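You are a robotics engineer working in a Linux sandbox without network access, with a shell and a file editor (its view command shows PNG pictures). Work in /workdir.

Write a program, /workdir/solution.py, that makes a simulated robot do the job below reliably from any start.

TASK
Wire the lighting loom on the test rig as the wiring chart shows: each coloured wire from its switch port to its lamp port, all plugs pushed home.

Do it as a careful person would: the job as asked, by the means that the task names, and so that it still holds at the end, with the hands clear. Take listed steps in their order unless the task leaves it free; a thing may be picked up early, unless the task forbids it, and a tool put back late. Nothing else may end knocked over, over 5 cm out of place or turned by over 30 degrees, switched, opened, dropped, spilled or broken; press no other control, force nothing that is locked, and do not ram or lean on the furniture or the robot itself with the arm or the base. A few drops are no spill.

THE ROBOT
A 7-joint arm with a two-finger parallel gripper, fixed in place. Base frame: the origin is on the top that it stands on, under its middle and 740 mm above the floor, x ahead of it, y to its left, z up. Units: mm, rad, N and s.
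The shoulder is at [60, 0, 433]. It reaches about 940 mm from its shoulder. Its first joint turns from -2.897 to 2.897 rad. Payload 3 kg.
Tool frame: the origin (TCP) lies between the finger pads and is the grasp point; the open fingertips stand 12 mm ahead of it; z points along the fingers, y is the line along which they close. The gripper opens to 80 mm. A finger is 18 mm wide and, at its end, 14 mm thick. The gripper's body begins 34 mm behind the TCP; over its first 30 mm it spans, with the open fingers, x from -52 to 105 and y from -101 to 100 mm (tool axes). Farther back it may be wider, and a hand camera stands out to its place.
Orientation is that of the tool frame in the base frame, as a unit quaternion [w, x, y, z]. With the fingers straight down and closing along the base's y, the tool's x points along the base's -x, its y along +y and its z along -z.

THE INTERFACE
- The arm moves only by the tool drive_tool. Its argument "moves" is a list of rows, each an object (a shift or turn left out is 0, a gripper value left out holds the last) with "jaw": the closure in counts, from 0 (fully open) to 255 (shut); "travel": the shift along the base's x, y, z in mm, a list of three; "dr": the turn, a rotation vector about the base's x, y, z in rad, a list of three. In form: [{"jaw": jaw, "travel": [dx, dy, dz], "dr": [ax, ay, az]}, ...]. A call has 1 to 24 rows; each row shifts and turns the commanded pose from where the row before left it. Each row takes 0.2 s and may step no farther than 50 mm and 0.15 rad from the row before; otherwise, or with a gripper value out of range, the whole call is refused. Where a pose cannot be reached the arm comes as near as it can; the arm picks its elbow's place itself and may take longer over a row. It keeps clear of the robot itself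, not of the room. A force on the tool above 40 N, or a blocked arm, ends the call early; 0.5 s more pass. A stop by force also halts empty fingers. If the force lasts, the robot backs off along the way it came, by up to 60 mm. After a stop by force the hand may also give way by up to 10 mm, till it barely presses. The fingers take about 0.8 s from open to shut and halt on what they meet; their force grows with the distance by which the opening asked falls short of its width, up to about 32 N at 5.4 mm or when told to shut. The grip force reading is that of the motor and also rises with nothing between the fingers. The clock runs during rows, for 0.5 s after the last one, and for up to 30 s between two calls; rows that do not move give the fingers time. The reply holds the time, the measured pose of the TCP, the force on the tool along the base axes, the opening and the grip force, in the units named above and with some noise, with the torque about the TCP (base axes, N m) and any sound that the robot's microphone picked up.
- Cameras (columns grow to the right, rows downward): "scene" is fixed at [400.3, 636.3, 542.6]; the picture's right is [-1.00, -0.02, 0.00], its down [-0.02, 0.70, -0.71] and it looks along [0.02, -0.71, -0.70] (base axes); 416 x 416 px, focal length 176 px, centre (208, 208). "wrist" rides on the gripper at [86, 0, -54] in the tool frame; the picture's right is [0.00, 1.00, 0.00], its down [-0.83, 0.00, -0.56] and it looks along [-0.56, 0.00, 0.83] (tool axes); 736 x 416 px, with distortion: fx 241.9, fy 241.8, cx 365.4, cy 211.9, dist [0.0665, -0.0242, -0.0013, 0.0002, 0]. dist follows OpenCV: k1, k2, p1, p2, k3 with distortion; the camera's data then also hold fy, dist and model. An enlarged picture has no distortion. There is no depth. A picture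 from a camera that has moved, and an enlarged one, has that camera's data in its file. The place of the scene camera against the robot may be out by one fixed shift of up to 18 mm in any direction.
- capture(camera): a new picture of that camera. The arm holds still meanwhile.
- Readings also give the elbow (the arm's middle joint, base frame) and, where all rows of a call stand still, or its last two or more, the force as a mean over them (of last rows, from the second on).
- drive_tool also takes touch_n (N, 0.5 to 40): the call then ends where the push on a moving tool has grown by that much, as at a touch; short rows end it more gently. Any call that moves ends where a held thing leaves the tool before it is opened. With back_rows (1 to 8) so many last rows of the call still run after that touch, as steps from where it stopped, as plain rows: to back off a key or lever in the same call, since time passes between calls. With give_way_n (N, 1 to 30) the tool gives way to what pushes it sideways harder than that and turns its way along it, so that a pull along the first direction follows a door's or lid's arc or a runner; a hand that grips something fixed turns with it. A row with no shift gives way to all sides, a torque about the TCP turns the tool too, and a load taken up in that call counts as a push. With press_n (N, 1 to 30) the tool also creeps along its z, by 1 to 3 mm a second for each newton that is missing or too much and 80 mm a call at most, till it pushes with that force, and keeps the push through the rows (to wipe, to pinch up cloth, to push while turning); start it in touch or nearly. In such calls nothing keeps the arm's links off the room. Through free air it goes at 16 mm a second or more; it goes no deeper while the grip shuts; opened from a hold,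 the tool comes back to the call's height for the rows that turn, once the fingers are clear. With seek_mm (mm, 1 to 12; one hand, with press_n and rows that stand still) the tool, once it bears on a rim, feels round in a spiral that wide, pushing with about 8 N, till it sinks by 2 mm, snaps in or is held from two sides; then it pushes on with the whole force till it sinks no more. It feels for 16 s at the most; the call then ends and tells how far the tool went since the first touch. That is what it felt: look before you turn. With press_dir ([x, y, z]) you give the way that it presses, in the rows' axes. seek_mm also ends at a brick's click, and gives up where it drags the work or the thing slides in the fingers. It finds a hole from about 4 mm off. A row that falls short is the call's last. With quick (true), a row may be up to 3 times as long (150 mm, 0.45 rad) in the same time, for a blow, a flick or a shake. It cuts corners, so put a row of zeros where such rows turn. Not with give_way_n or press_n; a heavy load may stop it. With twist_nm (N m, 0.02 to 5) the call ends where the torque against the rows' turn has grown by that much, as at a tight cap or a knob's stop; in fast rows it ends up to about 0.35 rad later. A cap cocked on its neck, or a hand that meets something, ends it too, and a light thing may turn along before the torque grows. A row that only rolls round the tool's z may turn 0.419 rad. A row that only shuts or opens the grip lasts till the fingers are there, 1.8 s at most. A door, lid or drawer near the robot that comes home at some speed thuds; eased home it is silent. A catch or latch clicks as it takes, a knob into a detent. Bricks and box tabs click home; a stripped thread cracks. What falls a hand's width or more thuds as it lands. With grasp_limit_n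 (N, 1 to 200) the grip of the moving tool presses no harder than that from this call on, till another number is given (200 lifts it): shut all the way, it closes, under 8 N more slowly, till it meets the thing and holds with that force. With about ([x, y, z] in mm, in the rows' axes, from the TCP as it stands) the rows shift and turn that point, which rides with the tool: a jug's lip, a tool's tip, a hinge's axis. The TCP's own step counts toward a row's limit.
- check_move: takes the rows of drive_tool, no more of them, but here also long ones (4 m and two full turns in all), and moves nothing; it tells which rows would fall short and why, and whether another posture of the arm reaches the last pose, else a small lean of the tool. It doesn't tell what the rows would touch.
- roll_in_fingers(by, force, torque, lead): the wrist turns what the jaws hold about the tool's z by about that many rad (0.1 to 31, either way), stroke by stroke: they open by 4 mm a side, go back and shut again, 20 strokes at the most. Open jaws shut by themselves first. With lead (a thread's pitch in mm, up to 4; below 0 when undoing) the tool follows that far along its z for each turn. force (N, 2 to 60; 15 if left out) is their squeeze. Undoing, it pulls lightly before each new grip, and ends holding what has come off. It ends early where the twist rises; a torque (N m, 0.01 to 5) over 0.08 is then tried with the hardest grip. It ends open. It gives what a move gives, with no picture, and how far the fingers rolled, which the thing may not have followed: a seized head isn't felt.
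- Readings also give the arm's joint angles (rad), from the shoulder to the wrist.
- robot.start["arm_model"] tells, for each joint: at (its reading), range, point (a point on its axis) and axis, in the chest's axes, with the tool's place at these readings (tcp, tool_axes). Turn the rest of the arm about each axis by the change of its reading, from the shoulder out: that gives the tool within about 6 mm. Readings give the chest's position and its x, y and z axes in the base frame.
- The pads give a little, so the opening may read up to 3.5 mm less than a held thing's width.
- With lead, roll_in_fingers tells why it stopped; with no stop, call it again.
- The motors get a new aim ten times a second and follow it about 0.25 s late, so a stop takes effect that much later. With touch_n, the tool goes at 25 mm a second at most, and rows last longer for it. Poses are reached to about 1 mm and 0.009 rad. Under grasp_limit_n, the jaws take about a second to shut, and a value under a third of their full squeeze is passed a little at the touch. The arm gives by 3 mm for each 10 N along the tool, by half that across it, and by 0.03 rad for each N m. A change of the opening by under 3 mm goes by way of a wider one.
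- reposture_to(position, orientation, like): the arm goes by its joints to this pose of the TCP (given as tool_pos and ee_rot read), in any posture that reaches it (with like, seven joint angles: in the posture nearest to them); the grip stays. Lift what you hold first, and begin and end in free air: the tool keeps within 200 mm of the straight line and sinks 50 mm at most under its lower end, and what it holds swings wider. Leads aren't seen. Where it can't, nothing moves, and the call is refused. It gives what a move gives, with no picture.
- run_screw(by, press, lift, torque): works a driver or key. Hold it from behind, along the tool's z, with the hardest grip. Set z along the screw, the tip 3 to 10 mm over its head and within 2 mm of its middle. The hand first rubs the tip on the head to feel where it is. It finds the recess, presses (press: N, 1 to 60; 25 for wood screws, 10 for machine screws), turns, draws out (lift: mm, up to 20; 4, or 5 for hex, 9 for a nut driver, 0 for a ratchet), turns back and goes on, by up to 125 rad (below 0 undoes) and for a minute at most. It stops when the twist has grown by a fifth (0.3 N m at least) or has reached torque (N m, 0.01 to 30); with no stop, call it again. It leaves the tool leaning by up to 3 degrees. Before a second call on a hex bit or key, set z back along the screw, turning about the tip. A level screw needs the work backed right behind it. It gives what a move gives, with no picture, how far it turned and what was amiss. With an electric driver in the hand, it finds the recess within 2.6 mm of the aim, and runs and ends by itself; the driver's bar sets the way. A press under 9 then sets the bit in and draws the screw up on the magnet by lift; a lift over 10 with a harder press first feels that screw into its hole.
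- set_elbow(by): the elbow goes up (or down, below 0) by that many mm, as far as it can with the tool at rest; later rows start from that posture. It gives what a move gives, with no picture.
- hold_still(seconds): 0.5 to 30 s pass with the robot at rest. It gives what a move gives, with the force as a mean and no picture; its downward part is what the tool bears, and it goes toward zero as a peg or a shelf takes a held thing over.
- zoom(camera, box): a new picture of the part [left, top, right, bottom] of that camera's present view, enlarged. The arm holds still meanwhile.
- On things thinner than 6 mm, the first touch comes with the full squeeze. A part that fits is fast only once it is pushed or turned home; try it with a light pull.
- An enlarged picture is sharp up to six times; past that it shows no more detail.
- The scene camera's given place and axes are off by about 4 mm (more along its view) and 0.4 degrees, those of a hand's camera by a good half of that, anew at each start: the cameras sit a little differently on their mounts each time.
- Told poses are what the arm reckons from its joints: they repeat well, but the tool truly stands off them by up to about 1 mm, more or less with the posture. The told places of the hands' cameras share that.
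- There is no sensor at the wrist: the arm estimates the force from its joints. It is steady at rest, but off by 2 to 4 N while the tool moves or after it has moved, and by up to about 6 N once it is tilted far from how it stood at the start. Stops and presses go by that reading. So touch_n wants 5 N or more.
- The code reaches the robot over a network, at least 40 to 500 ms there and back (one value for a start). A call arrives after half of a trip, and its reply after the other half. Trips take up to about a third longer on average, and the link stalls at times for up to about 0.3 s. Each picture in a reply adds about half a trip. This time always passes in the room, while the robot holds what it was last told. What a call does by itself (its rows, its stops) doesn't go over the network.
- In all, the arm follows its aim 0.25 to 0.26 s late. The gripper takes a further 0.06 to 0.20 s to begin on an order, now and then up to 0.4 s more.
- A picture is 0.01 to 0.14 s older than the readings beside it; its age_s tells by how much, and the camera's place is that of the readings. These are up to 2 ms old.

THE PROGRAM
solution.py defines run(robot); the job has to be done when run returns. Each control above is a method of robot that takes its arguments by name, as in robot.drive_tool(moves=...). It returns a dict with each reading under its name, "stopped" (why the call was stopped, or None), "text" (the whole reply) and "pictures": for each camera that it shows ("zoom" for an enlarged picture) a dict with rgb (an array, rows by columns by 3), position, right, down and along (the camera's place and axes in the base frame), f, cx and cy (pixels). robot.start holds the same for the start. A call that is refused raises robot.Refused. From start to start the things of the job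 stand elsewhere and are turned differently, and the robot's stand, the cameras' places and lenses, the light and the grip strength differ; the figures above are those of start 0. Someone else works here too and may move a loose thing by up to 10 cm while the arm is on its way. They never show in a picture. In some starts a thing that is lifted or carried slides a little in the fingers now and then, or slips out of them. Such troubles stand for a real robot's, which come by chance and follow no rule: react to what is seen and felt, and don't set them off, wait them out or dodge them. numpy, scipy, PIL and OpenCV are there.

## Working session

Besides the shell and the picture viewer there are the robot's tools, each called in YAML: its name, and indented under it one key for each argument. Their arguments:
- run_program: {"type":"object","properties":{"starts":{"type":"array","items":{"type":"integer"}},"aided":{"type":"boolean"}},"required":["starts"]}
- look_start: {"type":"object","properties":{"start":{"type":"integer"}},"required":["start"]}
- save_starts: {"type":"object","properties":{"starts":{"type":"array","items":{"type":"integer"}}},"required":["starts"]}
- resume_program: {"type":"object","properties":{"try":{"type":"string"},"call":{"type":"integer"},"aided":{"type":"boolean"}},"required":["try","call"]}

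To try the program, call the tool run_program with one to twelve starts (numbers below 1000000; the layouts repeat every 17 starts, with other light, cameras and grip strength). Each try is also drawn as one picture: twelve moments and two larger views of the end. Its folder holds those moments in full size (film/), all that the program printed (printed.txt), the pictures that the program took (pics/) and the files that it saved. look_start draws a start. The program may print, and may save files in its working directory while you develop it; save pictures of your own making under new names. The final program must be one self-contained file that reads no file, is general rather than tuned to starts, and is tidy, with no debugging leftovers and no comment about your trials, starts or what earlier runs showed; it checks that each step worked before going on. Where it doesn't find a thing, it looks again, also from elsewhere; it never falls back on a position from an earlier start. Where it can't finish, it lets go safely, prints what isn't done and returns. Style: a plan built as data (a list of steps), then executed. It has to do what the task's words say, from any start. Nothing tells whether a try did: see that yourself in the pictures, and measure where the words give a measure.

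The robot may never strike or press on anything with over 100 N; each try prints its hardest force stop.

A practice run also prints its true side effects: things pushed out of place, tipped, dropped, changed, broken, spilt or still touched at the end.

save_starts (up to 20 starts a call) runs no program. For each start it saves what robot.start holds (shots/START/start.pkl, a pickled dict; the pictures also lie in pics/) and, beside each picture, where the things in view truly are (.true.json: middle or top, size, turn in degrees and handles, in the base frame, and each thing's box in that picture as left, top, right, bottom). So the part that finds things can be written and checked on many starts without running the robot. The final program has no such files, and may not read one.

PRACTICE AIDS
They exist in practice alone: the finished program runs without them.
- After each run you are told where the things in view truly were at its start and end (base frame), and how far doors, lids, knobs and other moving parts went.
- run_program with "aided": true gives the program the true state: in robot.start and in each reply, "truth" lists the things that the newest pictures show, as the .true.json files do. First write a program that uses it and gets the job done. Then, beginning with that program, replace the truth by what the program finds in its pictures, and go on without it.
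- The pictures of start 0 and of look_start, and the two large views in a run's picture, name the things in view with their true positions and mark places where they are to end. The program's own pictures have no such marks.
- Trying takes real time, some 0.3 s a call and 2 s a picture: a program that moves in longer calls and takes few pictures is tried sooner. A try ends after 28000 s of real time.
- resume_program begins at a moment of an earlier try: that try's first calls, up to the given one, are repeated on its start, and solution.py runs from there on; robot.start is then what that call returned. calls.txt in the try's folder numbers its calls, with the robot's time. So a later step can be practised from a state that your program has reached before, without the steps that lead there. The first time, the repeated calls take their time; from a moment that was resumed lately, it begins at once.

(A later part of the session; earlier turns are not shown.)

```bash
cd /workdir; sed -n 1,290p src/j_work.py
```

```text
# ---------------------------------------------------------------- the steps

TRAVEL_Z = 80.0             # with the TCP this high the fingertips pass over the plugged wires
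BENCH = (-BENCH_DEPTH, -520), (0, 520)
EASY_GRIP = 7.0
CARRYING = {"step": 12, "swing": 0.1, "touch_n": 25}
SEEMS_SHORTER = {"black": 2.0, "white": 1.1, **dict.fromkeys(HUES, 0.4)}     # the shine on a plug hides its end
HOME_GAP = 1.0              # a plug that seems to stand farther out than this is pressed in again
STUCK_GAP = 2.0             # one that still stands so far out after that is not home
PORT_VIEW = lattice([-70, 0], [-42, 42], [-12, 14])


class Fitter:
    """Does the steps, and keeps what is known of the chart, the loose plugs and the filled ports."""

    def __init__(self, robot):
        self.arm = Arm(robot)
        self.chart = {}
        self.loose = {colour: [] for colour in COLOURS}
        self.last_seen = {}
        self.filled = {}
        self.gaps = {}          # of the filled ports whose plugs may not be home
        self.tried = {port: [] for port in PORTS}
        self.colour = None      # of the plug in hand
        self.held = None        # its pose in the tool's frame

    def open_ports(self, colour):
        return [port for port in self.chart[colour] if port not in self.filled]

    def saw(self, colour, plugs):
        self.loose[colour] = plugs
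        if plugs:
            self.last_seen[colour] = plugs[-1]

    def rise(self):
        if self.arm.aim.origin[2] < TRAVEL_Z - 3:
            self.arm.move(at_height(self.arm.aim, TRAVEL_Z), step=15)

    def stand_at(self, pose):
        self.rise()
        self.arm.keep_posture()
        self.arm.move(shifted(pose, [0, -1.2 * max(self.arm.overreach(pose), 0), 0]), gap=80, rest=2)

    def look_from(self, pose):
        self.stand_at(pose)
        return self.arm.look()

    # Getting ready

    def overviews(self):
        """Pictures that may show the rig: those at hand, then new ones from high up round the robot."""
        arm = self.arm
        yield View(arm.robot.start["pictures"]["scene"])
        yield arm.view(arm.robot.start, "wrist")
        x, y, _ = arm.tool.origin
        for bearing in (*np.arange(np.arctan2(y, x), -1.9, -0.5), *np.arange(-1.5, 1.9, 0.5)):
            yield self.look_from(hand_pose(*450 * ahead(bearing)[:2], 430, bearing - 0.8))
            yield View(arm.robot.capture(camera="scene")["pictures"]["scene"])

    def find_rig(self):
        arm = self.arm
        arm.rig = Frame.level(0, 0, 0)
        arm.move(at_height(arm.aim, 430))
        for view in self.overviews():
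            likeness, guess = spot_rig(view)
            if likeness > 0.65:
                arm.rig = guess
                arm.move(hand_pose(-200, -70, 430))
                likeness, correction = spot_rig(self.look_from(hand_pose(-200, -70, 300, lean=0.15)))
                log("rig", likeness)  #dbg
                if likeness > 0.7:
                    arm.rig = arm.rig.carry(correction)
                    return
                arm.rig = Frame.level(0, 0, 0)
                arm.move(at_height(arm.aim, 430))
        raise Trouble("the rig was not found")

    def measure_rig(self):
        """Finds the rig's exact place and the camera's on the hand, from the ports seen at many angles."""
        arm = self.arm
        first = [hand_pose(-130, 0, 130, lean=0.35)]
        second = [hand_pose(-70, 0, 110, lean=0.55), hand_pose(-110, -230, 130, lean=0.25),
                  hand_pose(-100, -60, 120, 0.6, 0.35), hand_pose(-45, 0, 120, lean=-0.05),
                  hand_pose(-100, 60, 120, -0.6, 0.35), hand_pose(-110, 220, 120, lean=0.35)]
        for poses, reach, tolerance in ((first, 18, 7.0), (second, 10, 0.5)):
            views = [self.look_from(pose) for pose in poses]
            sightings = [(view, pixels) for view in views if len(pixels := find_ports(view, reach)) > 3]
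            if len(sightings) <= len(poses) / 2:
                raise Trouble("too few ports were seen")
            correction, mount, error = fit_ports(sightings, free_mount=len(poses) > 1)
            log("calib", correction.origin, mount.origin, error, [len(s[1]) for s in sightings])  #dbg
            if error > tolerance:
                raise Trouble("the ports do not lie as expected")
            arm.rig, arm.mount = arm.rig.carry(correction), arm.mount.carry(mount)

    def locate_rig(self):
        self.find_rig()
        self.arm.swing_to(READY)
        self.measure_rig()

    def read_chart(self):
        arm = self.arm
        arm.move(READY)
        for y, z, lean in ((-80, 350, 0.45), (-100, 330, 0.6), (-60, 330, 0.6), (-95, 360, 0.4)):
            arm.swing_to(hand_pose(-210, y, z, lean=lean))
            arm.move(arm.aim, gap=80, rest=2)
            self.chart = parse_chart(arm.look_closely(on_chart([110, -260], [90, 335]))) or {}
            if self.chart:
                return arm.swing_to(READY)
        raise Trouble("the chart could not be read")

    def survey(self, *colours):
        """Looks over the bench for the loose plugs, and again from elsewhere if some are missing."""
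        routes = [((-120, -240), (-170, -110), (-120, 20), (-170, 150), (-120, 280)),
                  ((-40, 360), (-230, 240), (-40, 110), (-230, -20), (-40, -150), (-60, -290))]
        missing = list(colours or COLOURS)
        for route in routes:
            views = [self.look_from(hand_pose(x, y, 190, lean=-0.25)) for x, y in route]
            for colour in list(missing):
                found = find_plugs(views, colour, *BENCH, len(self.open_ports(colour)))
                log("survey", *map(show, found))  #dbg
                if found or route is routes[0]:
                    self.saw(colour, found)
                if len(found) == len(self.open_ports(colour)):
                    missing.remove(colour)
            if not missing:
                return

    # Fetching a plug

    def plug_for(self, colour, port):
        """Of a wire's loose plugs, the one on the port's side."""
        side = 2 * PORTS[port] - sum(PORTS[end] for end in self.chart[colour])
        return max(self.loose[colour], key=lambda plug: side * plug.nose[1])

    def next_end(self, colour):
        """The port and the plug to do first: those with a short way, close to the rig and within easy reach."""
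        def awkwardness(port):
            plug = self.plug_for(colour, port)
            x, y, _ = plug.at(-21)
            too_far = self.arm.overreach(hand_pose(x, y, 15, plug.heading + 0.45, LEAN)) > 0
            if too_far or self.arm.cramped(hand_pose(x, y, 14, plug.heading - 0.45, min(LEANS[port]))):
                return 300 + abs(y)
            return abs(PORTS[port] - y) - 15 * max(plug.nose[0] + 55, 0) + 15 * len(self.tried[port])

        port = min(self.open_ports(colour), key=awkwardness)
        return port, self.plug_for(colour, port)

    def look_round(self, middle):
        """Pictures of a place from three sides."""
        centre = hand_pose(min(middle[0] + 45, -32), max(middle[1], -235), 105, lean=-0.15)
        centre.origin[1] -= max(self.arm.overreach(centre) + 65, 0)
        return [self.look_from(shifted(centre, shift)) for shift in ([0, -60, 0], [-65, 0, 0], [0, 60, 0])]

    def inspect(self, colour):
        """The next port, its plug and close pictures of that; for a hidden plug, of where it was last seen."""
        surveyed = False
        for _ in range(5):
            if not self.loose[colour] and not surveyed:
                surveyed = True
                self.survey(colour)
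            if not self.loose[colour]:
                break
            middle = self.next_end(colour)[1].at(-15)
            views = self.look_round(middle)
            corners = np.maximum(middle[:2] - 130, BENCH[0]), middle + 130
            self.saw(colour, find_plugs(views, colour, *corners, len(self.open_ports(colour))))
            log("inspect", *map(show, self.loose[colour]))  #dbg
            if self.loose[colour] and np.linalg.norm(self.next_end(colour)[1].at(-15) - middle) < 48:
                return *self.next_end(colour), views
        if colour not in self.last_seen:
            raise Trouble(f"no loose {colour} plug was found")
        self.loose[colour] = []
        return self.open_ports(colour)[0], self.last_seen[colour], self.look_round(self.last_seen[colour].at(-15))

    def surroundings(self, plug, port, beads, views):
        twins = [other.settled() for other in self.loose[plug.colour] if other is not plug]
        return Surroundings(plug.settled(), port, twins, beads, views, self.filled, self.arm)

    def find_grip(self, port, plug, views):
        """The best grip on the plug or a twin close by; where none is easy, also on the wire far behind them."""
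        middle = np.minimum(plug.at(-35), [-80, np.inf, 0])
        beads = find_beads(views, middle)
        plugs = [other for other in self.loose[plug.colour] if np.linalg.norm(other.at(-15) - plug.at(-15)) < 28]
        grips = [grip for other in plugs for grip in self.surroundings(other, port, beads, views).plug_grips()]
        easy = self.choose_grip(grips, port, EASY_GRIP)
        if easy is not None:
            return easy
        y = np.clip(plug.at(-120)[1], -150, 180)
        wide = [self.look_from(hand_pose(x, y + dy, 115, lean=-0.5)) for x, dy in ((-145, 80), (-210, 0), (-145, -80))]
        beads = Beads.joined([beads, *(find_beads(views + wide, middle + [0, dy, 0]) for dy in (-TILE, TILE)),
                              *(find_beads(wide, middle + [-TILE, dy, 0]) for dy in (-TILE, 0, TILE))])
        beads = beads.only(beads.points[:, 0] > -BENCH_DEPTH)
        arounds = [self.surroundings(other, port, beads, views + wide) for other in plugs]
        grips = [grip for around in arounds for grip in (*around.plug_grips(), *around.sliding_grips())]
        best = self.choose_grip([*grips, *self.surroundings(plug, port, beads, views + wide).wire_grips()], port)
        if best is None:
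            raise Trouble(f"the {plug.colour} plug is out of reach")
        return best

    def choose_grip(self, grips, port, dearest=np.inf):
        """The cheapest grip in reach, if any; grips like those tried for this port already count as dearer."""
        def cost(grip):
            return grip.cost + sum((kind != "leaning") + 4 * (np.linalg.norm(grip.pose.origin - place) < 22)
                                   for kind, place in self.tried[port] if kind == grip.kind)

        refused = set()
        for grip in sorted((grip for grip in grips if grip and cost(grip) < dearest), key=cost):
            alike = (round(grip.lean, 1), round(grip.heading, 1), *np.round(grip.pose.origin[:2] / 12))
            entry = grip.over if grip.entry is None else shifted(grip.over, grip.entry)
            way = at_height(entry, TRAVEL_Z), entry, grip.pose, shifted(grip.pose, [0, -10, 0])
            if alike not in refused and self.arm.reaches(*way):
                self.tried[port].append((grip.kind, grip.pose.origin))
                log("grip", grip.kind, "cost %.1f" % grip.cost, grip.around.plug.frame.to_local(grip.pose.origin), "skew %.2f lean %.2f" % (abs(wrap(grip.heading - grip.around.plug.heading)), grip.lean), grip.gap, grip.entry, "refused", len(refused), "SLIDE" * int(grip.slide.any()))  #dbg
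                return grip
            refused.add(alike)
        return None

    def hover(self, grip):
        """Brings the fingers just over the plug, brushing raised wires aside."""
        arm = self.arm
        entry = grip.over if grip.entry is None else shifted(grip.over, grip.entry)
        arm.go(at_height(entry, TRAVEL_Z), gap=grip.gap if grip.entry is None else 1, rest=2)
        arm.go(entry, step=10, rest=2)
        if grip.entry is not None:
            past, gap = grip.around.spreading(grip)
            arm.go(past, step=6)
            arm.set_gap(gap, SOFT_GRIP)
            arm.go(grip.over, step=6, gap=grip.gap, rest=2)

    def look_again(self, grip):
        """By how much the grip has to shift to have the plug or its wire midway between the fingers."""
        plug, side = grip.around.plug, grip.pose.axes[:, 1]
        if grip.kind == "wire":
            return wire_slip(self.arm.look(), plug.colour, grip.spot.point, grip.spot.course)
        along = plug.frame.to_local(grip.pose.origin + grip.slide)[0]
        (seen,), likeness = fit_plugs([self.arm.look()], [plug])
        slip, turned = (seen.at(along) - plug.at(along)) @ side, abs(wrap(seen.heading - plug.heading))
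        if likeness < 0.7 or abs(slip) > 1.5 or turned > 0.15: log("  recheck", likeness, slip, turned)  #dbg
        if UNSEEN < likeness < 0.3 or likeness > 0.6 and (abs(slip) > 12 or turned > 0.35):
            raise Trouble(f"the {plug.colour} plug has moved")
        return side * slip * (likeness > 0.6)

    def take(self, grip):
        """Grips, and lifts a little."""
        arm = self.arm
        self.hover(grip)
        correction = self.look_again(grip)
        if np.linalg.norm(correction) > 1:
            if grip.kind == "wire": log("  wire slip", correction)  #dbg
            arm.go(shifted(grip.over, correction), step=3, touch_n=8)
        pose = shifted(grip.pose, correction)
        arm.move(pose, step=1.2, touch_n=6)
        short = arm.tool.origin[2] - pose.origin[2]
        log("  down", arm.tool.origin - pose.origin, arm.force)  #dbg
        if short > GRIP_HEIGHTS[grip.kind].short:
            raise Trouble("a finger came down on something")
        if short > 1.6:
            arm.move(shifted(pose, (short + 0.5) * UP))
        if grip.slide.any():
            arm.move(shifted(arm.aim, grip.slide), step=3, touch_n=7)
            arm.look()  #dbg
        arm.shut(0.4 if grip.kind == "wire" else 0)
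        log("  shut", arm.opening, arm.tool.origin - pose.origin, arm.force)  #dbg
        if arm.opening < 0.9:
            raise Trouble(f"the fingers missed the {grip.around.plug.colour} plug")
        self.held = grip.around.held_by(grip, arm.tool)
        arm.go(*grip.around.way_out(grip, correction + grip.slide), step=7, swing=0.1)

    def holds_plug(self):
        """Whether the fingers have a plug's body and nothing else."""
        return 9.3 < self.arm.opening < 11.2 and self.arm.width_met < 11.9

    def set_down(self, pose):
        arm = self.arm
        above = at_height(pose, max(arm.aim.origin[2], pose.origin[2] + 16))
        arm.move(above, shifted(pose, 12 * UP), step=5, swing=0.05, touch_n=9)
        arm.move(at_height(arm.aim, pose.origin[2]), step=1.5, touch_n=7)

    def release(self):
        arm = self.arm
        arm.set_gap(max(arm.opening + 8, 14))
        self.saw(self.colour, [*self.loose[self.colour], Plug.lying(self.colour, arm.tool.carry(self.held))])
        log("  LAID", show(self.loose[self.colour][-1]), arm.tool.origin)  #dbg
        self.held = None
        self.rise()

    def regrip(self, port):
        """Takes the plug that was set down as its port needs it, with the fingers never letting it roll away."""
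        arm = self.arm
```

```bash
cd /workdir; sed -n 290,520p src/j_work.py
```

```text
        arm = self.arm
        plug = Plug.lying(self.colour, arm.tool.carry(self.held))
        pose = astride(plug, port)
        if not self.holds_plug() or pose.axes[:, 1] @ arm.tool.axes[:, 1] < 0 or not arm.reaches(pose):
            return False
        arm.set_gap(15.5)
        arm.move(shifted(pose, 3.3 * UP), step=3, swing=0.08, rest=2, touch_n=9)
        plug = as_it_lies(arm.look(), plug)
        if plug is None:
            return False
        pose = astride(plug, port)
        arm.move(shifted(pose, 3.3 * UP), step=3, swing=0.08, touch_n=9)
        arm.move(pose, step=1.2, touch_n=6)
        log("  redown", arm.tool.origin - pose.origin)  #dbg
        down = arm.tool.origin[2] - pose.origin[2] < GRIP_HEIGHTS["leaning"].short
        if down:
            arm.shut()
        self.held = arm.tool.relate(plug.frame)
        self.held.origin[1] = 0
        return down and self.holds_plug()

    def fetch(self, colour):
        """Gets a plug into the fingers, first moving it to a free place if it lies in a crowd; gives its port."""
        self.colour = colour
        for _ in range(4):
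            port, plug, views = self.inspect(colour)
            grip = self.find_grip(port, plug, views)
            self.take(grip)
            self.saw(colour, grip.around.twins)
            level = abs(grip.around.plug.pitch) < 0.1 + 0.05 * len(self.tried[port])
            if grip.kind == "leaning" and level and self.holds_plug():
                return port
            if grip.kind == "wire":
                self.set_down(grip.around.pull(grip))
                self.held = grip.around.held_by(grip, self.arm.tool)
            else:
                self.set_down(grip.around.free_place(grip, self.held))
                if self.regrip(port):
                    return port
            self.release()
        raise Trouble(f"no good grip was had on the {colour} plug")

    # Plugging it in

    def go_over(self, port, held, standoff):
        """Goes over the place before a port; gives the hand's pose with the plug home.

        The hand rolls about the pin where the port is very far from the robot or very near.
        """
        arm = self.arm
        near = PORTS[port] < -220
        self.rise()
        for roll in np.arange(0, 0.46, 0.05) if PORTS[port] > 0 else np.arange(0, -0.41, -0.1):
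            home = Frame(port_place(port), turn([roll, 0, 0])).carry(held.inverse())
            front, beyond = shifted(home, [-standoff, -8, -3]), shifted(home, [6, -4, 0])
            above = at_height(shifted(home, [-standoff, 0, 0]), TRAVEL_Z)
            if arm.overreach(beyond) > -12 + 15 * roll or roll > -0.25 and (arm.cramped(front) or arm.cramped(above)):
                continue
            if near and arm.aim.origin[1] > -190:
                arm.move(shifted(above, [0, -190 - above.origin[1], 0]), **CARRYING)
                arm.raise_elbow()
            if arm.reaches(at_height(front, TRAVEL_Z), front, beyond) and arm.arrives(above, **CARRYING):
                if not near or arm.reaches(front, beyond):
                    if roll: log("  roll", roll, np.array(arm.reply["joint angles"]))  #dbg
                    return home
        raise Trouble(f"{port} is out of reach")

    def push(self, home):
        """Pushes the plug in, and tells whether it snapped home.

        A pin that meets the rim feels for its hole; one that jams in it is let straighten in an eased grip.
        """
        arm = self.arm
        snaps = arm.heard["snap"]
        arm.move(shifted(home, [5.5, 0, 0]), step=2, touch_n=22)
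        if arm.heard["snap"] == snaps: log("  no snap", arm.tool.origin - home.origin, arm.force)  #dbg
        if arm.heard["snap"] == snaps and arm.opening > 8 and arm.tool.origin[0] < home.origin[0] - 8:
            rim = arm.tool
            arm.move(shifted(rim, [-2, 0, 0]), step=3)
            arm.feel_for_hole()
            if arm.heard["snap"] == snaps and arm.tool.origin[0] < rim.origin[0] + 4:
                raise Trouble("the pin missed its hole")
        for _ in range(2):
            if arm.heard["snap"] == snaps and arm.opening > 8:
                arm.move(shifted(arm.tool, [0.5, 0, 0]))
                arm.set_gap(0, EASED_GRIP)
                arm.set_gap(0)
                arm.move(shifted(home, [10, 0, 0]), step=2, touch_n=18)
                log("  eased", arm.tool.origin - home.origin, arm.force, arm.opening)  #dbg
        log("  pushed", arm.heard["snap"] > snaps, arm.tool.origin - home.origin, arm.force, arm.opening)  #dbg
        return arm.heard["snap"] > snaps

    def leave_plugged(self, port):
        arm = self.arm
        arm.move(shifted(arm.tool, [0.5, 0, 0]))
        arm.set_gap(19)
        self.held = None
        self.filled.setdefault(port, self.colour)
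        arm.move(shifted(arm.aim, -34 * arm.aim.axes[:, 2]), step=12)

    def shake_off(self):
        """Draws the held plug back and dips its pin, so that a wire that lies across it slides off."""
        arm = self.arm
        log("  SHAKE")  #dbg
        x, y, _ = arm.aim.origin
        back = shifted(arm.aim, [-70 - x, 0, 0])
        level = hand_pose(-135, np.clip(y, -210, 130), TRAVEL_Z, lean=LEAN)
        dipped = hand_pose(-150, level.origin[1], TRAVEL_Z - 5, lean=-0.7)
        arm.go(back, step=8)
        arm.move(at_height(back, TRAVEL_Z), level, dipped, shifted(dipped, [-50, 0, 0]), step=18)
        arm.move(shifted(level, [-65, 0, 10]), step=18)

    def plug_in(self, port):
        arm = self.arm
        log("  to", port)  #dbg
        for last_try in (False, True):
            home = self.go_over(port, self.held, 42)
            arm.go(shifted(home, [-42, 0, -2]), step=10, rest=2)
            if not 9 < arm.opening < 11.5:
                raise Trouble(f"the {self.colour} plug has slipped")
            if port_is_open(arm.look_closely(port_place(port) + PORT_VIEW), port) or last_try:
                arm.go(shifted(home, [-PIN - 7, 0, 0]), step=8, rest=1)
                if self.push(home):
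                    return self.leave_plugged(port)
            if not last_try:
                self.shake_off()
        raise Trouble("the plug did not snap home")

    def connect(self, colour):
        while self.open_ports(colour):
            log("=====", colour, self.arm.reply["t"], np.array(self.arm.reply["joint angles"]))  #dbg
            self.plug_in(self.fetch(colour))

    # Finishing

    def fell_out(self, port):
        colour = self.filled.pop(port)
        self.saw(colour, [*self.loose[colour], Plug.lying(colour, Frame.level(-50, PORTS[port], 0))])

    def reseat(self, port, stuck):
        """Grips a plug that stands out of its port and presses it in; one that was stuck before is plugged anew."""
        arm = self.arm
        log("  RESEAT", port, self.gaps[port], stuck)  #dbg
        held = hand_pose(-22, 0, 8, lean=LEANS[port][0] + 0.05).inverse()
        arm.keep_posture()
        home = self.go_over(port, held, 12 + self.gaps[port])
        arm.set_gap(19)
        arm.go(shifted(home, [-self.gaps[port], 0, 0]), step=5, touch_n=12)
        arm.shut()
        if arm.opening < 8:
            self.fell_out(port)
            raise Trouble(f"there is no plug in {port}")
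        if stuck and self.holds_plug():
            self.colour, self.held = self.filled.pop(port), held
            arm.go(shifted(home, [-25, 0, 0]), step=3)
            self.shake_off()
            return self.plug_in(port)
        arm.move(shifted(home, [8, 0, 0]), step=2, touch_n=22)
        log("  reseated", arm.tool.origin - home.origin, arm.force, arm.opening)  #dbg
        self.leave_plugged(port)

    def check_ports(self):
        """Looks at all the ports, forgets those that are empty and notes the plugs that stand out or are hidden."""
        stations = np.arange(-330, 330, 100)
        pictures, gaps, self.gaps = [], {}, {}
        for y in stations:
            self.stand_at(hand_pose(-45, max(y, -260), 170, lean=-0.2))
            pictures.append(self.arm.look_closely(lattice([-85, 12], [y - 100, y + 100], [PORT_Z])))
        self.arm.heard["pop"] = 0
        for port, colour in sorted(self.filled.items(), key=lambda entry: -PORTS[entry[0]]):
            views = [pictures[k] for k in np.argsort(np.abs(stations - PORTS[port]))[:2]]
            (plug,), likeness = fit_plugs(views, [Plug.at_home(colour, port)], freedom=(1, 1, 0, 0, 0))
            log("check", port, likeness, plug.nose - port_place(port) - [SEEMS_SHORTER[colour], 0, 0], [round(float(port_scores(v, port_place(port), 3).max()), 2) for v in views])  #dbg
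            if likeness > 0.5:
                gaps[port] = SEEMS_SHORTER[colour] - plug.nose[0]
            elif any(find_port(view, port_place(port), 3) is not None for view in views):
                self.fell_out(port)
            else:
                self.gaps[port] = 0.0
        common = np.median([0, 0, *gaps.values()])
        self.gaps.update({port: min(gap - common, PIN) for port, gap in gaps.items() if gap - common > HOME_GAP})

    def press_home(self):
        """Presses in the plugs that a tug on their wire has drawn out a little, and looks at them again."""
        pressed = Counter()
        self.check_ports()
        for _ in range(3):
            ports = [port for port, gap in self.gaps.items() if not pressed[port] or gap > STUCK_GAP]
            if not ports:
                return
            for port in ports:
                attempt(self, f"press the plug into {port}", Fitter.reseat, port, pressed[port] == 1)
                pressed[port] += 1
            self.check_ports()

    def let_go(self):
        """Lays down whatever is held, and lifts the hand clear."""
        arm = self.arm
        if self.held is not None and arm.opening > 0.9:
            x, y, _ = arm.tool.origin
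            arm.move(shifted(arm.aim, [min(-75 - x, 0), 0, 0]), step=8)
            self.set_down(hand_pose(min(x, -100), np.clip(y, -250, 170), 18, lean=0.1))
            self.release()
        self.held = None
        if arm.opening < 12:
            arm.set_gap(arm.opening + 8)
        self.rise()

    def park(self):
        self.let_go()
        self.arm.keep_posture()
        self.arm.go(READY, gap=80)


def attempt(fitter, title, action, *arguments):
    """Does the action; if it goes wrong, says why and frees the hand. Tells whether it worked."""
    try:
        action(fitter, *arguments)
        return True
    except (Trouble, fitter.arm.robot.Refused) as trouble:
        log("TROUBLE", title, trouble)  #dbg
        print(f"Could not {title}: {trouble}.")
        fitter.let_go()
        return False
```

```bash
cd /workdir; grep -n "check" runs/028_start98/log.txt | tail -16; grep -n "=====\|pushed\|no snap\|eased" runs/028_start98/log.txt | sed -n 1,60p; ls runs/028_start98 | grep -v '^v'; for f in runs/028_*/log.txt runs/027_*/log.txt; do grep -c RESEAT $f; done | tr '\n' ' '
```

```text
119:[79]   recheck 0.91 3.05 0.02
170:[105]   recheck 0.91 3.08 0.12
177:[113] check HEADLAMP: HIGH 0.86 [-0.6  0.8  0. ] [0.3, 0.11]
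178:[113] check HEADLAMP: LOW 0.85 [-0.3  0.9  0. ] [0.19, 0.15]
179:[113] check HEADLAMP: EARTH 0.77 [-0.5  0.2  0. ] [0.24, 0.23]
180:[113] check SWITCH 1 0.78 [-0.   0.3  0. ] [0.21, 0.21]
181:[113] check SWITCH 2 0.85 [0.1 0.4 0. ] [0.29, 0.28]
182:[113] check SWITCH 3 0.85 [0.6 0.4 0. ] [0.33, 0.3]
183:[113] check SWITCH 4 0.84 [0.5 0.2 0. ] [0.19, 0.26]
184:[113] check SWITCH 5 0.85 [-0.3  0.4  0. ] [0.31, 0.29]
185:[113] check SWITCH 6 0.85 [0.9 0.5 0. ] [0.31, 0.29]
186:[113] check SWITCH 7 0.85 [1.5 0.3 0. ] [0.32, 0.35]
187:[113] check TAIL LAMP: TAIL 0.87 [1.2 0.7 0. ] [0.25, 0.33]
188:[113] check TAIL LAMP: STOP 0.84 [1.6 0.8 0. ] [0.32, 0.31]
189:[113] check INDICATOR: LEFT 0.72 [1.3 0.8 0. ] [0.28, 0.27]
190:[113] check INDICATOR: RIGHT 0.88 [1.6 0.3 0. ] [0.31, 0.08]
12:[14] ===== black 41.1 [0.4 1.  0.  1.2 0.3 1.1 1.1]
20:[19]   pushed True [ 0.1  0.8 -0. ] [-8.5 -2.4  1.6] 10.3
21:[19] ===== black 82.5 [ 0.7  1.  -0.3  1.6 -0.   0.5  1.3]
29:[24]   pushed True [-0.1  1.3 -0.4] [-12.2  -3.1   2.6] 10.3
30:[24] ===== blue 114.8 [ 0.7  0.9 -0.4  1.9 -0.1  0.3  1.3]
41:[33]   pushed True [ 0.   1.7 -0. ] [-9.6 -2.6  2.3] 10.3
42:[33] ===== blue 178.6 [ 0.6  1.2 -0.3  1.1 -0.   0.7  1.3]
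50:[38]   pushed True [-1.8  1.2  0.2] [-12.6  -0.3   2.5] 10.3
51:[38] ===== red 216.3 [ 0.6  0.8 -0.3  2.1 -0.1  0.2  1.3]
60:[43]   pushed True [ 2.4  1.1 -0.2] [-7.8  3.9  1.4] 10.3
61:[43] ===== red 249.5 [ 0.7  0.6 -0.6  2.8 -0.  -0.2  0.9]
69:[48]   pushed True [1.4 0.9 0.1] [-8.6  0.2  1.5] 10.3
70:[48] ===== green 283.5 [ 0.6  0.7 -0.5  2.5 -0.1 -0.1  1.2]
79:[53]   pushed True [2.1 1.3 0. ] [-7.2 -0.6  2.2] 10.3
80:[53] ===== green 321.2 [ 0.6  0.7 -0.4  2.4 -0.1 -0.   1.2]
94:[65]   no snap [-12.2  -1.3   0.1] [-1.2 -0.1 -0.5]
96:[65]   pushed True [ 1.7  1.5 -1.4] [-0.3 -1.3  1.4] 10.3
97:[65] ===== yellow 403.5 [-0.2  0.5 -0.3  2.8 -0.4 -0.2  0.7]
105:[70]   pushed True [ 0.5  1.2 -0.2] [-11.   -1.1   0.9] 10.3
106:[70] ===== yellow 435.3 [ 0.6  0.7 -0.3  2.2 -0.3  0.1  1.4]
115:[75]   pushed True [ 1.2  1.1 -0.1] [-12.9   1.5   0.9] 10.3
116:[75] ===== orange 479.9 [ 0.7  0.7 -0.7  2.7 -0.6 -0.2  1.4]
134:[88]   no snap [2.  1.1 0.3] [-8.6  0.5  1.3]
135:[88]   eased [4.3 1.  0.1] [-15.3  -0.6   2.6] 10.3
136:[88]   eased [4.4 1.  0.1] [-16.1  -0.4   2.8] 10.3
137:[88]   pushed False [4.4 1.  0.1] [-16.1  -0.4   2.8] 10.3
139:[89]   no snap [2.4 1.1 0.3] [-9.7  3.   0.9]
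141:[89]   eased [7.3 1.3 0.1] [-7.6  2.6  0.9] 10.3
142:[89]   pushed True [7.3 1.3 0.1] [-7.6  2.6  0.9] 10.3
143:[89] ===== orange 616.7 [ 0.5  0.6 -0.4  2.6  0.1 -0.2  0.9]
157:[96]   pushed True [-2.3  0.7 -0.5] [-21.7   3.4   2.8] 10.3
158:[96] ===== white 685.5 [ 0.2  0.5 -0.4  2.9  0.2 -0.2  0.4]
166:[101]   pushed True [1.  1.1 0.3] [-11.1  -0.5   1.2] 10.3
167:[101] ===== white 720.1 [ 0.7  0.7 -0.4  2.3  0.   0.   1.1]
176:[106]   pushed True [-6.   1.7  0.3] [ 0.9  1.8 -1.7] 10.3
calls.txt
film
film.png
log.txt
pics
printed.txt
solution.py
0 0 0 0 0 0 0 0 0 0 0 0 0 0 0 0 0 0 
```

```bash
cd /workdir; cat src/e_plugs.py src/f_chart.py
```

```text
# ---------------------------------------------------------------- plugs and wires

UNSEEN = -1.0
PIN = 13.0
PLUG_RADIUS = 5.5
WIRE_RADIUS = 1.8
WIRE_LENGTH = 450.0         # between its plugs
TILE = 170.0
# The coloured part as a stack of cylinders (rear, front, radius), measured from the base of the pin.
PLUG_PROFILE = [(-24.8, 0, 5.5), (-27.5, -24, 4.9), (-30, -27, 4.2), (-32, -29, 3.6), (-38, -31, 2.7),
                (-46, -37, WIRE_RADIUS)]


class Plug(namedtuple("Plug", "colour nose heading pitch")):
    """A plug's pose: the base of its pin, and where the pin points."""

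    @classmethod
    def lying(cls, colour, frame):
        return cls(colour, np.r_[frame.origin[:2], PLUG_RADIUS], heading_of(frame.axes[:, 0]), 0.0)

    @classmethod
    def at_home(cls, colour, port):
        return cls(colour, port_place(port), 0.0, 0.0)

    @property
    def frame(self):
        return Frame(self.nose, turn(UP * self.heading) @ turn([0, -self.pitch, 0]))

    def at(self, along):
        return self.nose + np.multiply.outer(along, self.frame.axes[:, 0])

    def moved(self, change):
        """The plug shifted (ahead, aside, up) and turned (heading, pitch) about the middle of its body."""
        middle = self.at(-15) + turn(UP * self.heading) @ change[:3]
        turned = Plug(self.colour, middle, wrap(self.heading + change[3]), self.pitch + change[4])
        return turned._replace(nose=turned.at(15))

    def settled(self):
        """The plug set flat on the bench if it was seen nearly so."""
        flat = abs(self.pitch) < 0.09 and self.at(-15)[2] < PLUG_RADIUS + 3
        return self._replace(nose=np.r_[self.nose[:2], PLUG_RADIUS], pitch=0.0) if flat else self

    def outline_distance(self, eye, rays):
        """By how much each ray passes outside the plug's outline, in mm."""
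        eye, rays = self.frame.to_local(eye), rays @ self.frame.axes
        across = np.hypot(rays[:, 1], rays[:, 2]) + 1e-6
        nearest = eye - rays * (rays[:, 1:] @ eye[1:] / across ** 2)[:, None]
        offset = np.hypot(nearest[:, 1], nearest[:, 2])
        distances = []
        for rear, front, radius in PLUG_PROFILE:
            slant = np.abs(rays[:, 0]) * np.sqrt(np.maximum(radius ** 2 - offset ** 2, 0))
            beyond = np.maximum(nearest[:, 0] - front, rear - nearest[:, 0]) * across - slant
            distances.append(np.maximum(offset - radius, beyond))
        return np.min(distances, 0)


def seen_on_bench(view, points):
    """Which points the picture shows against the bench, not against the rig or the robot's stand."""
    eye = view.camera.origin
    slope = (points - eye) / np.maximum(eye[2] - points[..., 2:], 1)
    ground = eye + slope * eye[2]
    plate = view.base.to_local(eye + slope * (eye[2] - 85))
    stand = (np.abs(plate[..., :2] - [-20, 50]) < 182).all(-1)
    stand |= np.linalg.norm(ground - view.base.origin, axis=-1) < 135
    return view.shows(points) & (ground[..., 0] < -2) & ~stand


def colour_at(views, colour, points):
    """How surely the points have the colour, by all the pictures that show them."""
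    seen, known = 0.03, 0.1
    for view in views:
        share, trust = evidence(view, colour, view.project(points))
        shown = seen_on_bench(view, points)
        seen, known = seen + share * shown, known + np.maximum(trust, share) * shown
    return (seen / known).astype(np.float32)


def plug_pattern(heading, cell):
    """Weights that add up to about 1 over a plug with its wire, and to about 0 over anything else."""
    reach = np.arange(-28, 29) * cell
    grid = lattice(reach, reach)
    along, across = grid @ ahead(heading)[:2] - 15, np.abs(grid @ aside(heading)[:2])
    body = (along < -1) & (along > -26)
    parts = [
        (0.7, body & (across < 4.8)),
        (0.3, (along < -30) & (along > -54) & (across < 1.6)),
        (-0.5, body & (across > 8) & (across < 11)),
        (-0.3, (along < -35) & (along > -50) & (across > 4.5) & (across < 8)),
        (-0.3, (along > 4) & (along < 10) & (across < 6)),
        (-0.15, (along > 4) & (along < 24) & (across < 2)),
    ]
    return sum(weight * part / part.sum() for weight, part in parts).astype(np.float32)


def spot_plugs(views, colour, low, high, level, cell=1.5):
    """Rough poses of what looks like a plug at that height in a rectangle, likeliest first."""
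    points = lattice(np.arange(low[0], high[0], cell), np.arange(low[1], high[1], cell), [level])[:, :, 0]
    shares = colour_at(views, colour, points)
    headings = np.arange(-np.pi, np.pi, np.pi / 24)
    scores = np.array([cv2.filter2D(shares, -1, plug_pattern(h, cell), borderType=cv2.BORDER_CONSTANT)
                       for h in headings])
    best, plugs = scores.max(0), []
    while best.max() > 0.42 and len(plugs) < 4:
        i, j = np.unravel_index(best.argmax(), best.shape)
        heading = headings[scores[:, i, j].argmax()]
        plugs.append(Plug(colour, points[i, j] + 15 * ahead(heading), heading, 0.0))
        local = plugs[-1].frame.to_local(points)
        best[(np.abs(local[..., 0] + 20) < 35) & (np.abs(local[..., 1]) < 9)] = 0
    return plugs


def outline_samples(view, plug, step=0.7):
    """Rays round the plug, with how surely each shows its colour and how far each can tell."""
    sight = unit(plug.at(-15) - view.camera.origin)
    side = unit(np.cross(plug.frame.axes[:, 0], sight))
    lengthwise = np.cross(sight, side)
    half = 23 * plug.frame.axes[:, 0] @ lengthwise + 9
    grid = lattice(np.arange(-half, half, step), np.arange(-10, 10.1, step)).reshape(-1, 2)
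    points = plug.at(-19) + grid @ [lengthwise, side]
    points = points[(points - plug.at(-44)) @ lengthwise > 0]
    points = points[view.shows(points) if plug.colour in HUES else seen_on_bench(view, points)]
    if len(points) == 0:
        return np.zeros((0, 3)), np.zeros(0), np.zeros(0)
    return (unit(points - view.camera.origin), *evidence(view, plug.colour, view.project(points)))


def fit_plugs(views, plugs, freedom=(1, 1, 1, 0.05, 0.05), least_seen=500):
    """The poses whose outlines together best match the pictures, and their overlap (0 to 1, or UNSEEN)."""
    def moved(x):
        return [plug.moved(change * freedom) for plug, change in zip(plugs, x[1:].reshape(-1, 5))]

    def drawn(x):
        distance = np.min([np.concatenate([plug.outline_distance(eye, rays) for eye, rays, *_ in samples])
                           for plug in moved(x)], 0)
        return 0.5 - 0.5 * np.tanh((distance - 0.2 - 0.6 * np.tanh(x[0])) / (2 * blur))

    for blur in (1.0, 0.4):
        samples = [(view.camera.origin, *outline_samples(view, plug)) for view in views for plug in plugs]
        shares, trust = (np.concatenate([s[k] for s in samples]) for k in (2, 3))
        if trust.sum() < least_seen:
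            return plugs, UNSEEN
        fit = least_squares(lambda x: np.r_[(drawn(x) - shares) * trust, 0.3 * x], np.zeros(1 + 5 * len(plugs)),
                            max_nfev=15, ftol=1e-3)
        model, plugs = drawn(fit.x), moved(fit.x)
    return plugs, np.minimum(model, shares) @ trust / (np.maximum(model, shares) @ trust + 1)


def as_it_lies(view, plug):
    """A plug that was just set down, tipped as far as its wire lifts its rear; None if it has slid away."""
    (seen,), likeness = fit_plugs([view], [plug._replace(pitch=-0.1)], least_seen=120)
    eye, rear = plug.frame.to_local([view.camera.origin, seen.at(-27)])
    rise = eye[2] + (rear[2] - eye[2]) * (-27 - eye[0]) / (rear[0] - eye[0]) - 1.4
    log("  regrip", round(likeness, 2), round(rise, 1), round(rear[1], 1), show(seen))  #dbg
    in_place = likeness > 0.6 and -1.3 < rise < 11 and abs(rear[1]) < 4.5
    return plug._replace(pitch=-np.clip(rise / 27, 0, 0.27)) if in_place else None


def find_plugs(views, colour, low, high, wanted):
    """Up to so many loose plugs of the colour within a rectangle, likeliest first."""
    found = []
    for level in (PLUG_RADIUS, 15, 25, 35):
        guesses = spot_plugs(views, colour, low, high, level)
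        fits = [fit_plugs(views, [guess]) for guess in guesses]
        if len(guesses) > 1 and np.linalg.norm(guesses[0].at(-15) - guesses[1].at(-15)) < 20 and fits[0][1] < 0.8:
            fits.append(fit_plugs(views, guesses[:2]))
        for plugs, overlap in sorted(fits, key=lambda fit: -fit[1]):
            for plug in plugs:
                new = all(np.linalg.norm((plug.at(-20) - other.at(-20))[:2]) > 8 for other in found)
                in_port = plug.nose[0] > -10 and plug.nose[2] > PORT_Z - 10
                if overlap > 0.62 and 1.5 < plug.at(-15)[2] < 60 and new and not in_port:
                    found.append(plug)
        if len(found) >= wanted:
            break
    return found[:wanted]


def girth(views, point, course):
    """The greatest width with which a stretch of wire shows; more than a wire's where a second one runs along it."""
    widths = [0.0]
    for view in sorted(views, key=lambda view: np.linalg.norm((view.camera.origin - point)[:2]))[:3]:
        side = unit(np.cross(course, point - view.camera.origin))
        patch = point + lattice(np.arange(-16, 17, 2), np.arange(-7.5, 7.6, 0.5)) @ [course, side]
        rows = patch[seen_on_bench(view, patch).all(1)]
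        if len(rows) > 6:
            widths.append(0.5 * sample(view.cover, view.project(rows)).sum(1).mean())
    return max(widths)


def wire_slip(view, colour, point, course):
    """The sideways shift with which a stretch of wire shows in the picture."""
    grid = lattice(np.arange(-12, 12.1), np.arange(-0.5, 0.51, 0.1), np.arange(-20, 21, 2))
    shifts, slopes, alongs = np.split(grid, 3, -1)
    side = np.cross(UP, course)
    shares = colour_at([view], colour, point + alongs * course + (shifts + slopes * alongs) * side)
    scores = (shares[..., None] - 0.01 * np.abs(shifts) - 0.2 * np.abs(slopes)).mean(2)
    return side * shifts[:, :, 0][scores > scores.max() - 0.05].mean()


class Beads(namedtuple("Beads", "points radii colours")):
    """Wires and plugs as strings of balls."""

    @classmethod
    def joined(cls, parts):
        return cls(*map(np.concatenate, zip(*parts)))

    def only(self, chosen):
        return Beads(*(field[chosen] for field in self))

    def with_plugs(self, plugs):
        alongs, radii = np.array([10, 5, -4, -9, -14, -19, -23, -29]), [3.0] * 2 + [PLUG_RADIUS] * 5 + [4.0]
        return Beads.joined([self, *((plug.at(alongs), radii, ["plug"] * 8) for plug in plugs)])

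    def trace(self, plug):
        """Points along a plug's wire as far as it shows, and the lengths to them; at crossings it keeps straight on."""
        wire = self.points[self.colours == plug.colour]
        line, lengths, heading = [plug.at(-36)], [0.0], plug.heading + np.pi
        while lengths[-1] < WIRE_LENGTH:
            steps, headings = np.linalg.norm((wire - line[-1])[:, :2], axis=1), heading_of(wire - line[-1])
            bends = np.abs(wrap(headings - heading)) + np.maximum(np.abs(wire[:, 2] - line[-1][2]) - 0.6 * steps, 0) / 6
            costs = np.where((steps > 9) & (bends < 1.5), bends + steps / 25, np.inf)
            if costs.min(initial=np.inf) > 2.7:
                break
            best = costs.argmin()
            line, lengths, heading = [*line, wire[best]], [*lengths, lengths[-1] + steps[best]], headings[best]
        return np.array(line), np.array(lengths)

    def along_wire(self, plug):
        """How far each bead is from a plug along its wire; beyond where that shows, how far at the least."""
        line, lengths = self.trace(plug)
        distances = np.linalg.norm((self.points[:, None] - line)[..., :2], axis=-1)
        return np.minimum(np.where(distances < 7, lengths, np.inf).min(1), lengths[-1] + distances[:, -1])

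    def with_gaps_closed(self, plugs):
        """Adds the stretches of the plugs' wires that do not show."""
        parts = [self]
        for plug in plugs:
            line, lengths = self.trace(plug)
            for start, end, count in zip(line, line[1:], np.diff(lengths).astype(int) // 3):
                if count > 4:
                    parts.append((np.linspace(start, end, count), [WIRE_RADIUS] * count, [plug.colour] * count))
        return Beads.joined(parts)


def find_beads(views, middle, cell=1.5):
    """The balls in a tile round a place that fit inside one colour in all pictures, and heaps that hide the bench."""
    span = np.arange(-TILE / 2, TILE / 2, cell)
    points = lattice(middle[0] + span[span < -middle[0] - 2], middle[1] + span, np.arange(WIRE_RADIUS, 50, cell))
    pixels = [view.project(points) for view in views]
    sizes = np.array([view.camera.to_local(points)[..., 2] / view.focal[0] for view in views])
    steep = np.array([unit(view.camera.origin - points[:, :, :1])[..., 2] > 0.58 for view in views])
    shown = steep & [view.shows(points) for view in views]
    on_bench = steep & [seen_on_bench(view, points) for view in views]
    covered = np.all([sample(ndimage.grey_closing(sum(colour_maps(view).values()), 5), place[:, :, 0], 1.0) > 0.4
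                      for view, place in zip(views, pixels)], 0)
    parts = []
    for colour in COLOURS:
        usable = shown if colour in HUES else on_bench
        depths = sizes * [sample(cv2.GaussianBlur(cv2.distanceTransform(
            np.uint8(colour_maps(view)[colour] > 0.5), cv2.DIST_L2, 5), (0, 0), 0.7), place)
            for view, place in zip(views, pixels)]
        room = np.where(usable, depths, 9).min(0) * (usable.sum(0) > 1)
        core = (room > 0.8) & (room > 0.85 * ndimage.maximum_filter(room, (5, 5, 9)))
        half_hidden = (usable * depths)[..., 0].max(0) * covered * (ndimage.maximum_filter(room.max(2), 9) < 0.8)
        core[..., 0] |= (half_hidden > 1.5) & (half_hidden < 3)
        radii = np.where(room[core] > 3.4, np.minimum(room[core], PLUG_RADIUS), WIRE_RADIUS)
        _, cells, counts = np.unique((points[core] / [3, 3, 6]).round(), False, True, True, axis=0)
        *middles, radii = (np.bincount(cells.ravel(), values) / counts for values in (*points[core].T, radii))
        parts.append((np.column_stack(middles), radii, np.full(len(radii), colour)))
    heaps = points[:, :, 0][ndimage.distance_transform_edt(covered & (on_bench[..., 0].sum(0) > 1), cell) > 4]
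    heaps = heaps[cKDTree(Beads.joined(parts).points[:, :2]).query(heaps[:, :2])[0] > 4.5] + 3.7 * UP
    return Beads.joined([*parts, (heaps, np.full(len(heaps), 4.0), np.full(len(heaps), "heap"))])


# ---------------------------------------------------------------- reading the chart

LAMP_PORTS = [name for name in PORTS if not name.startswith("SWITCH")]
LETTER_WIDTHS = {"I ": 10, ":": 12, "FLT": 22, "EPS": 24, "ACDHNR": 26, "GO": 28, "M": 30, "W": 34}


def on_chart(y, z):
    """Points of the board that leans behind the rig."""
    y, z = np.meshgrid(y, z)
    return np.stack([64 + 0.32 * z, y, z], -1)


def cropped(ink, size):
    rows, columns = np.nonzero(ink > 0.45 * ink.max())
    part = ink[rows.min():rows.max() + 1, columns.min():columns.max() + 1]
    return cv2.resize(part, size, interpolation=cv2.INTER_AREA)


def lettering(text):
    """The text in bold capitals."""
    cells = []
    for letter in text:
        cell = np.zeros((25, next(w for group, w in LETTER_WIDTHS.items() if letter in group)), np.float32)
        if letter == ":":
            cell[7:12, 4:8] = cell[20:, 4:8] = 1
        elif letter != " ":
            glyph = cv2.putText(np.zeros((130, 130), np.uint8), letter, (12, 110), cv2.FONT_HERSHEY_SIMPLEX, 4, 1, 16)
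            margin = 0 if letter in "ATW" else 2
            cell[:, margin:cell.shape[1] - margin] = cropped(np.float32(glyph), (cell.shape[1] - 2 * margin, 25))
        cells.append(cell)
    return np.hstack(cells)


def text_likeness(ink, text):
    pair = [cv2.GaussianBlur(cropped(line, (200, 16)), (0, 0), 1.3) for line in (ink, lettering(text))]
    return np.corrcoef(pair[0].ravel(), pair[1].ravel())[0, 1]


def text_lines(ink):
    """The long lines of print, from the top down: each one's row and its ink, set level."""
    letters = ndimage.binary_opening(ink > 0.35, np.ones((7, 1)))
    labels, count = ndimage.label(ndimage.maximum_filter(letters, (3, 41)))
    lines = []
    for label in range(1, count + 1):
        rows, columns = np.nonzero(labels == label)
        if np.ptp(columns) > 200 and np.ptp(rows) < 50:
            slope = np.polyfit(columns, rows, 1)[0]
            shear = np.array([[1, 0, 0], [-slope, 1, slope * columns.mean()]])
            lines.append((rows.mean(), cv2.warpAffine(ink * (labels == label), shear, ink.shape[::-1])))
    return sorted(lines, key=lambda line: line[0])


def parse_chart(view):
    """For each colour its switch port and its lamp port, or None if the picture leaves doubt."""
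    rgb = sample(view.rgb, view.project(on_chart(np.arange(80, -250, -0.5), np.arange(335, 95, -0.5))))
    paper = cv2.blur(ndimage.grey_closing(cv2.blur(rgb, (3, 3)), (45, 1, 1)), (15, 15))
    ink = 1 - rgb.mean(-1) / (paper.mean(-1) + 1)
    gutter = 230 + ndimage.uniform_filter1d(ink[40:-40].mean(0), 31)[230:330].argmin()
    lines = [(row, [text_likeness(line, name) for name in LAMP_PORTS])
             for row, line in text_lines(np.ascontiguousarray(ink[:, gutter:gutter + 326]))]
    lines = [(row, likeness) for row, likeness in lines if max(likeness) > 0.5]
    if len(lines) != len(LAMP_PORTS):
        return None
    shades = np.median((tones(rgb) - tones(paper))[:, gutter - 225:gutter - 175], 1)
    swatches = np.array([np.median(shades[int(row) - 4:int(row) + 5], 0) for row, _ in lines])
    hues = np.array(list(hue_shares(swatches).values()))
    dark, plain = ramp(-swatches[:, 0], 0.3, 0.8), 1 - hues.sum(0)
    colour_scores = np.column_stack([*hues, plain * dark, plain * (1 - dark)])
    lamp_scores = np.array([likeness for _, likeness in lines])
    (rows, colours), (_, lamps) = (linear_sum_assignment(-scores) for scores in (colour_scores, lamp_scores))
    log("chart", colour_scores[rows, colours].min(), (100 * lamp_scores[rows, lamps]).round(), (100 * np.sort(lamp_scores)[:, -2]).round())  #dbg
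    if colour_scores[rows, colours].min() < 0.5 or lamp_scores[rows, lamps].min() < 0.5:
        return None
    return {COLOURS[colour]: (f"SWITCH {row + 1}", LAMP_PORTS[lamp]) for row, colour, lamp in zip(rows, colours, lamps)}
```

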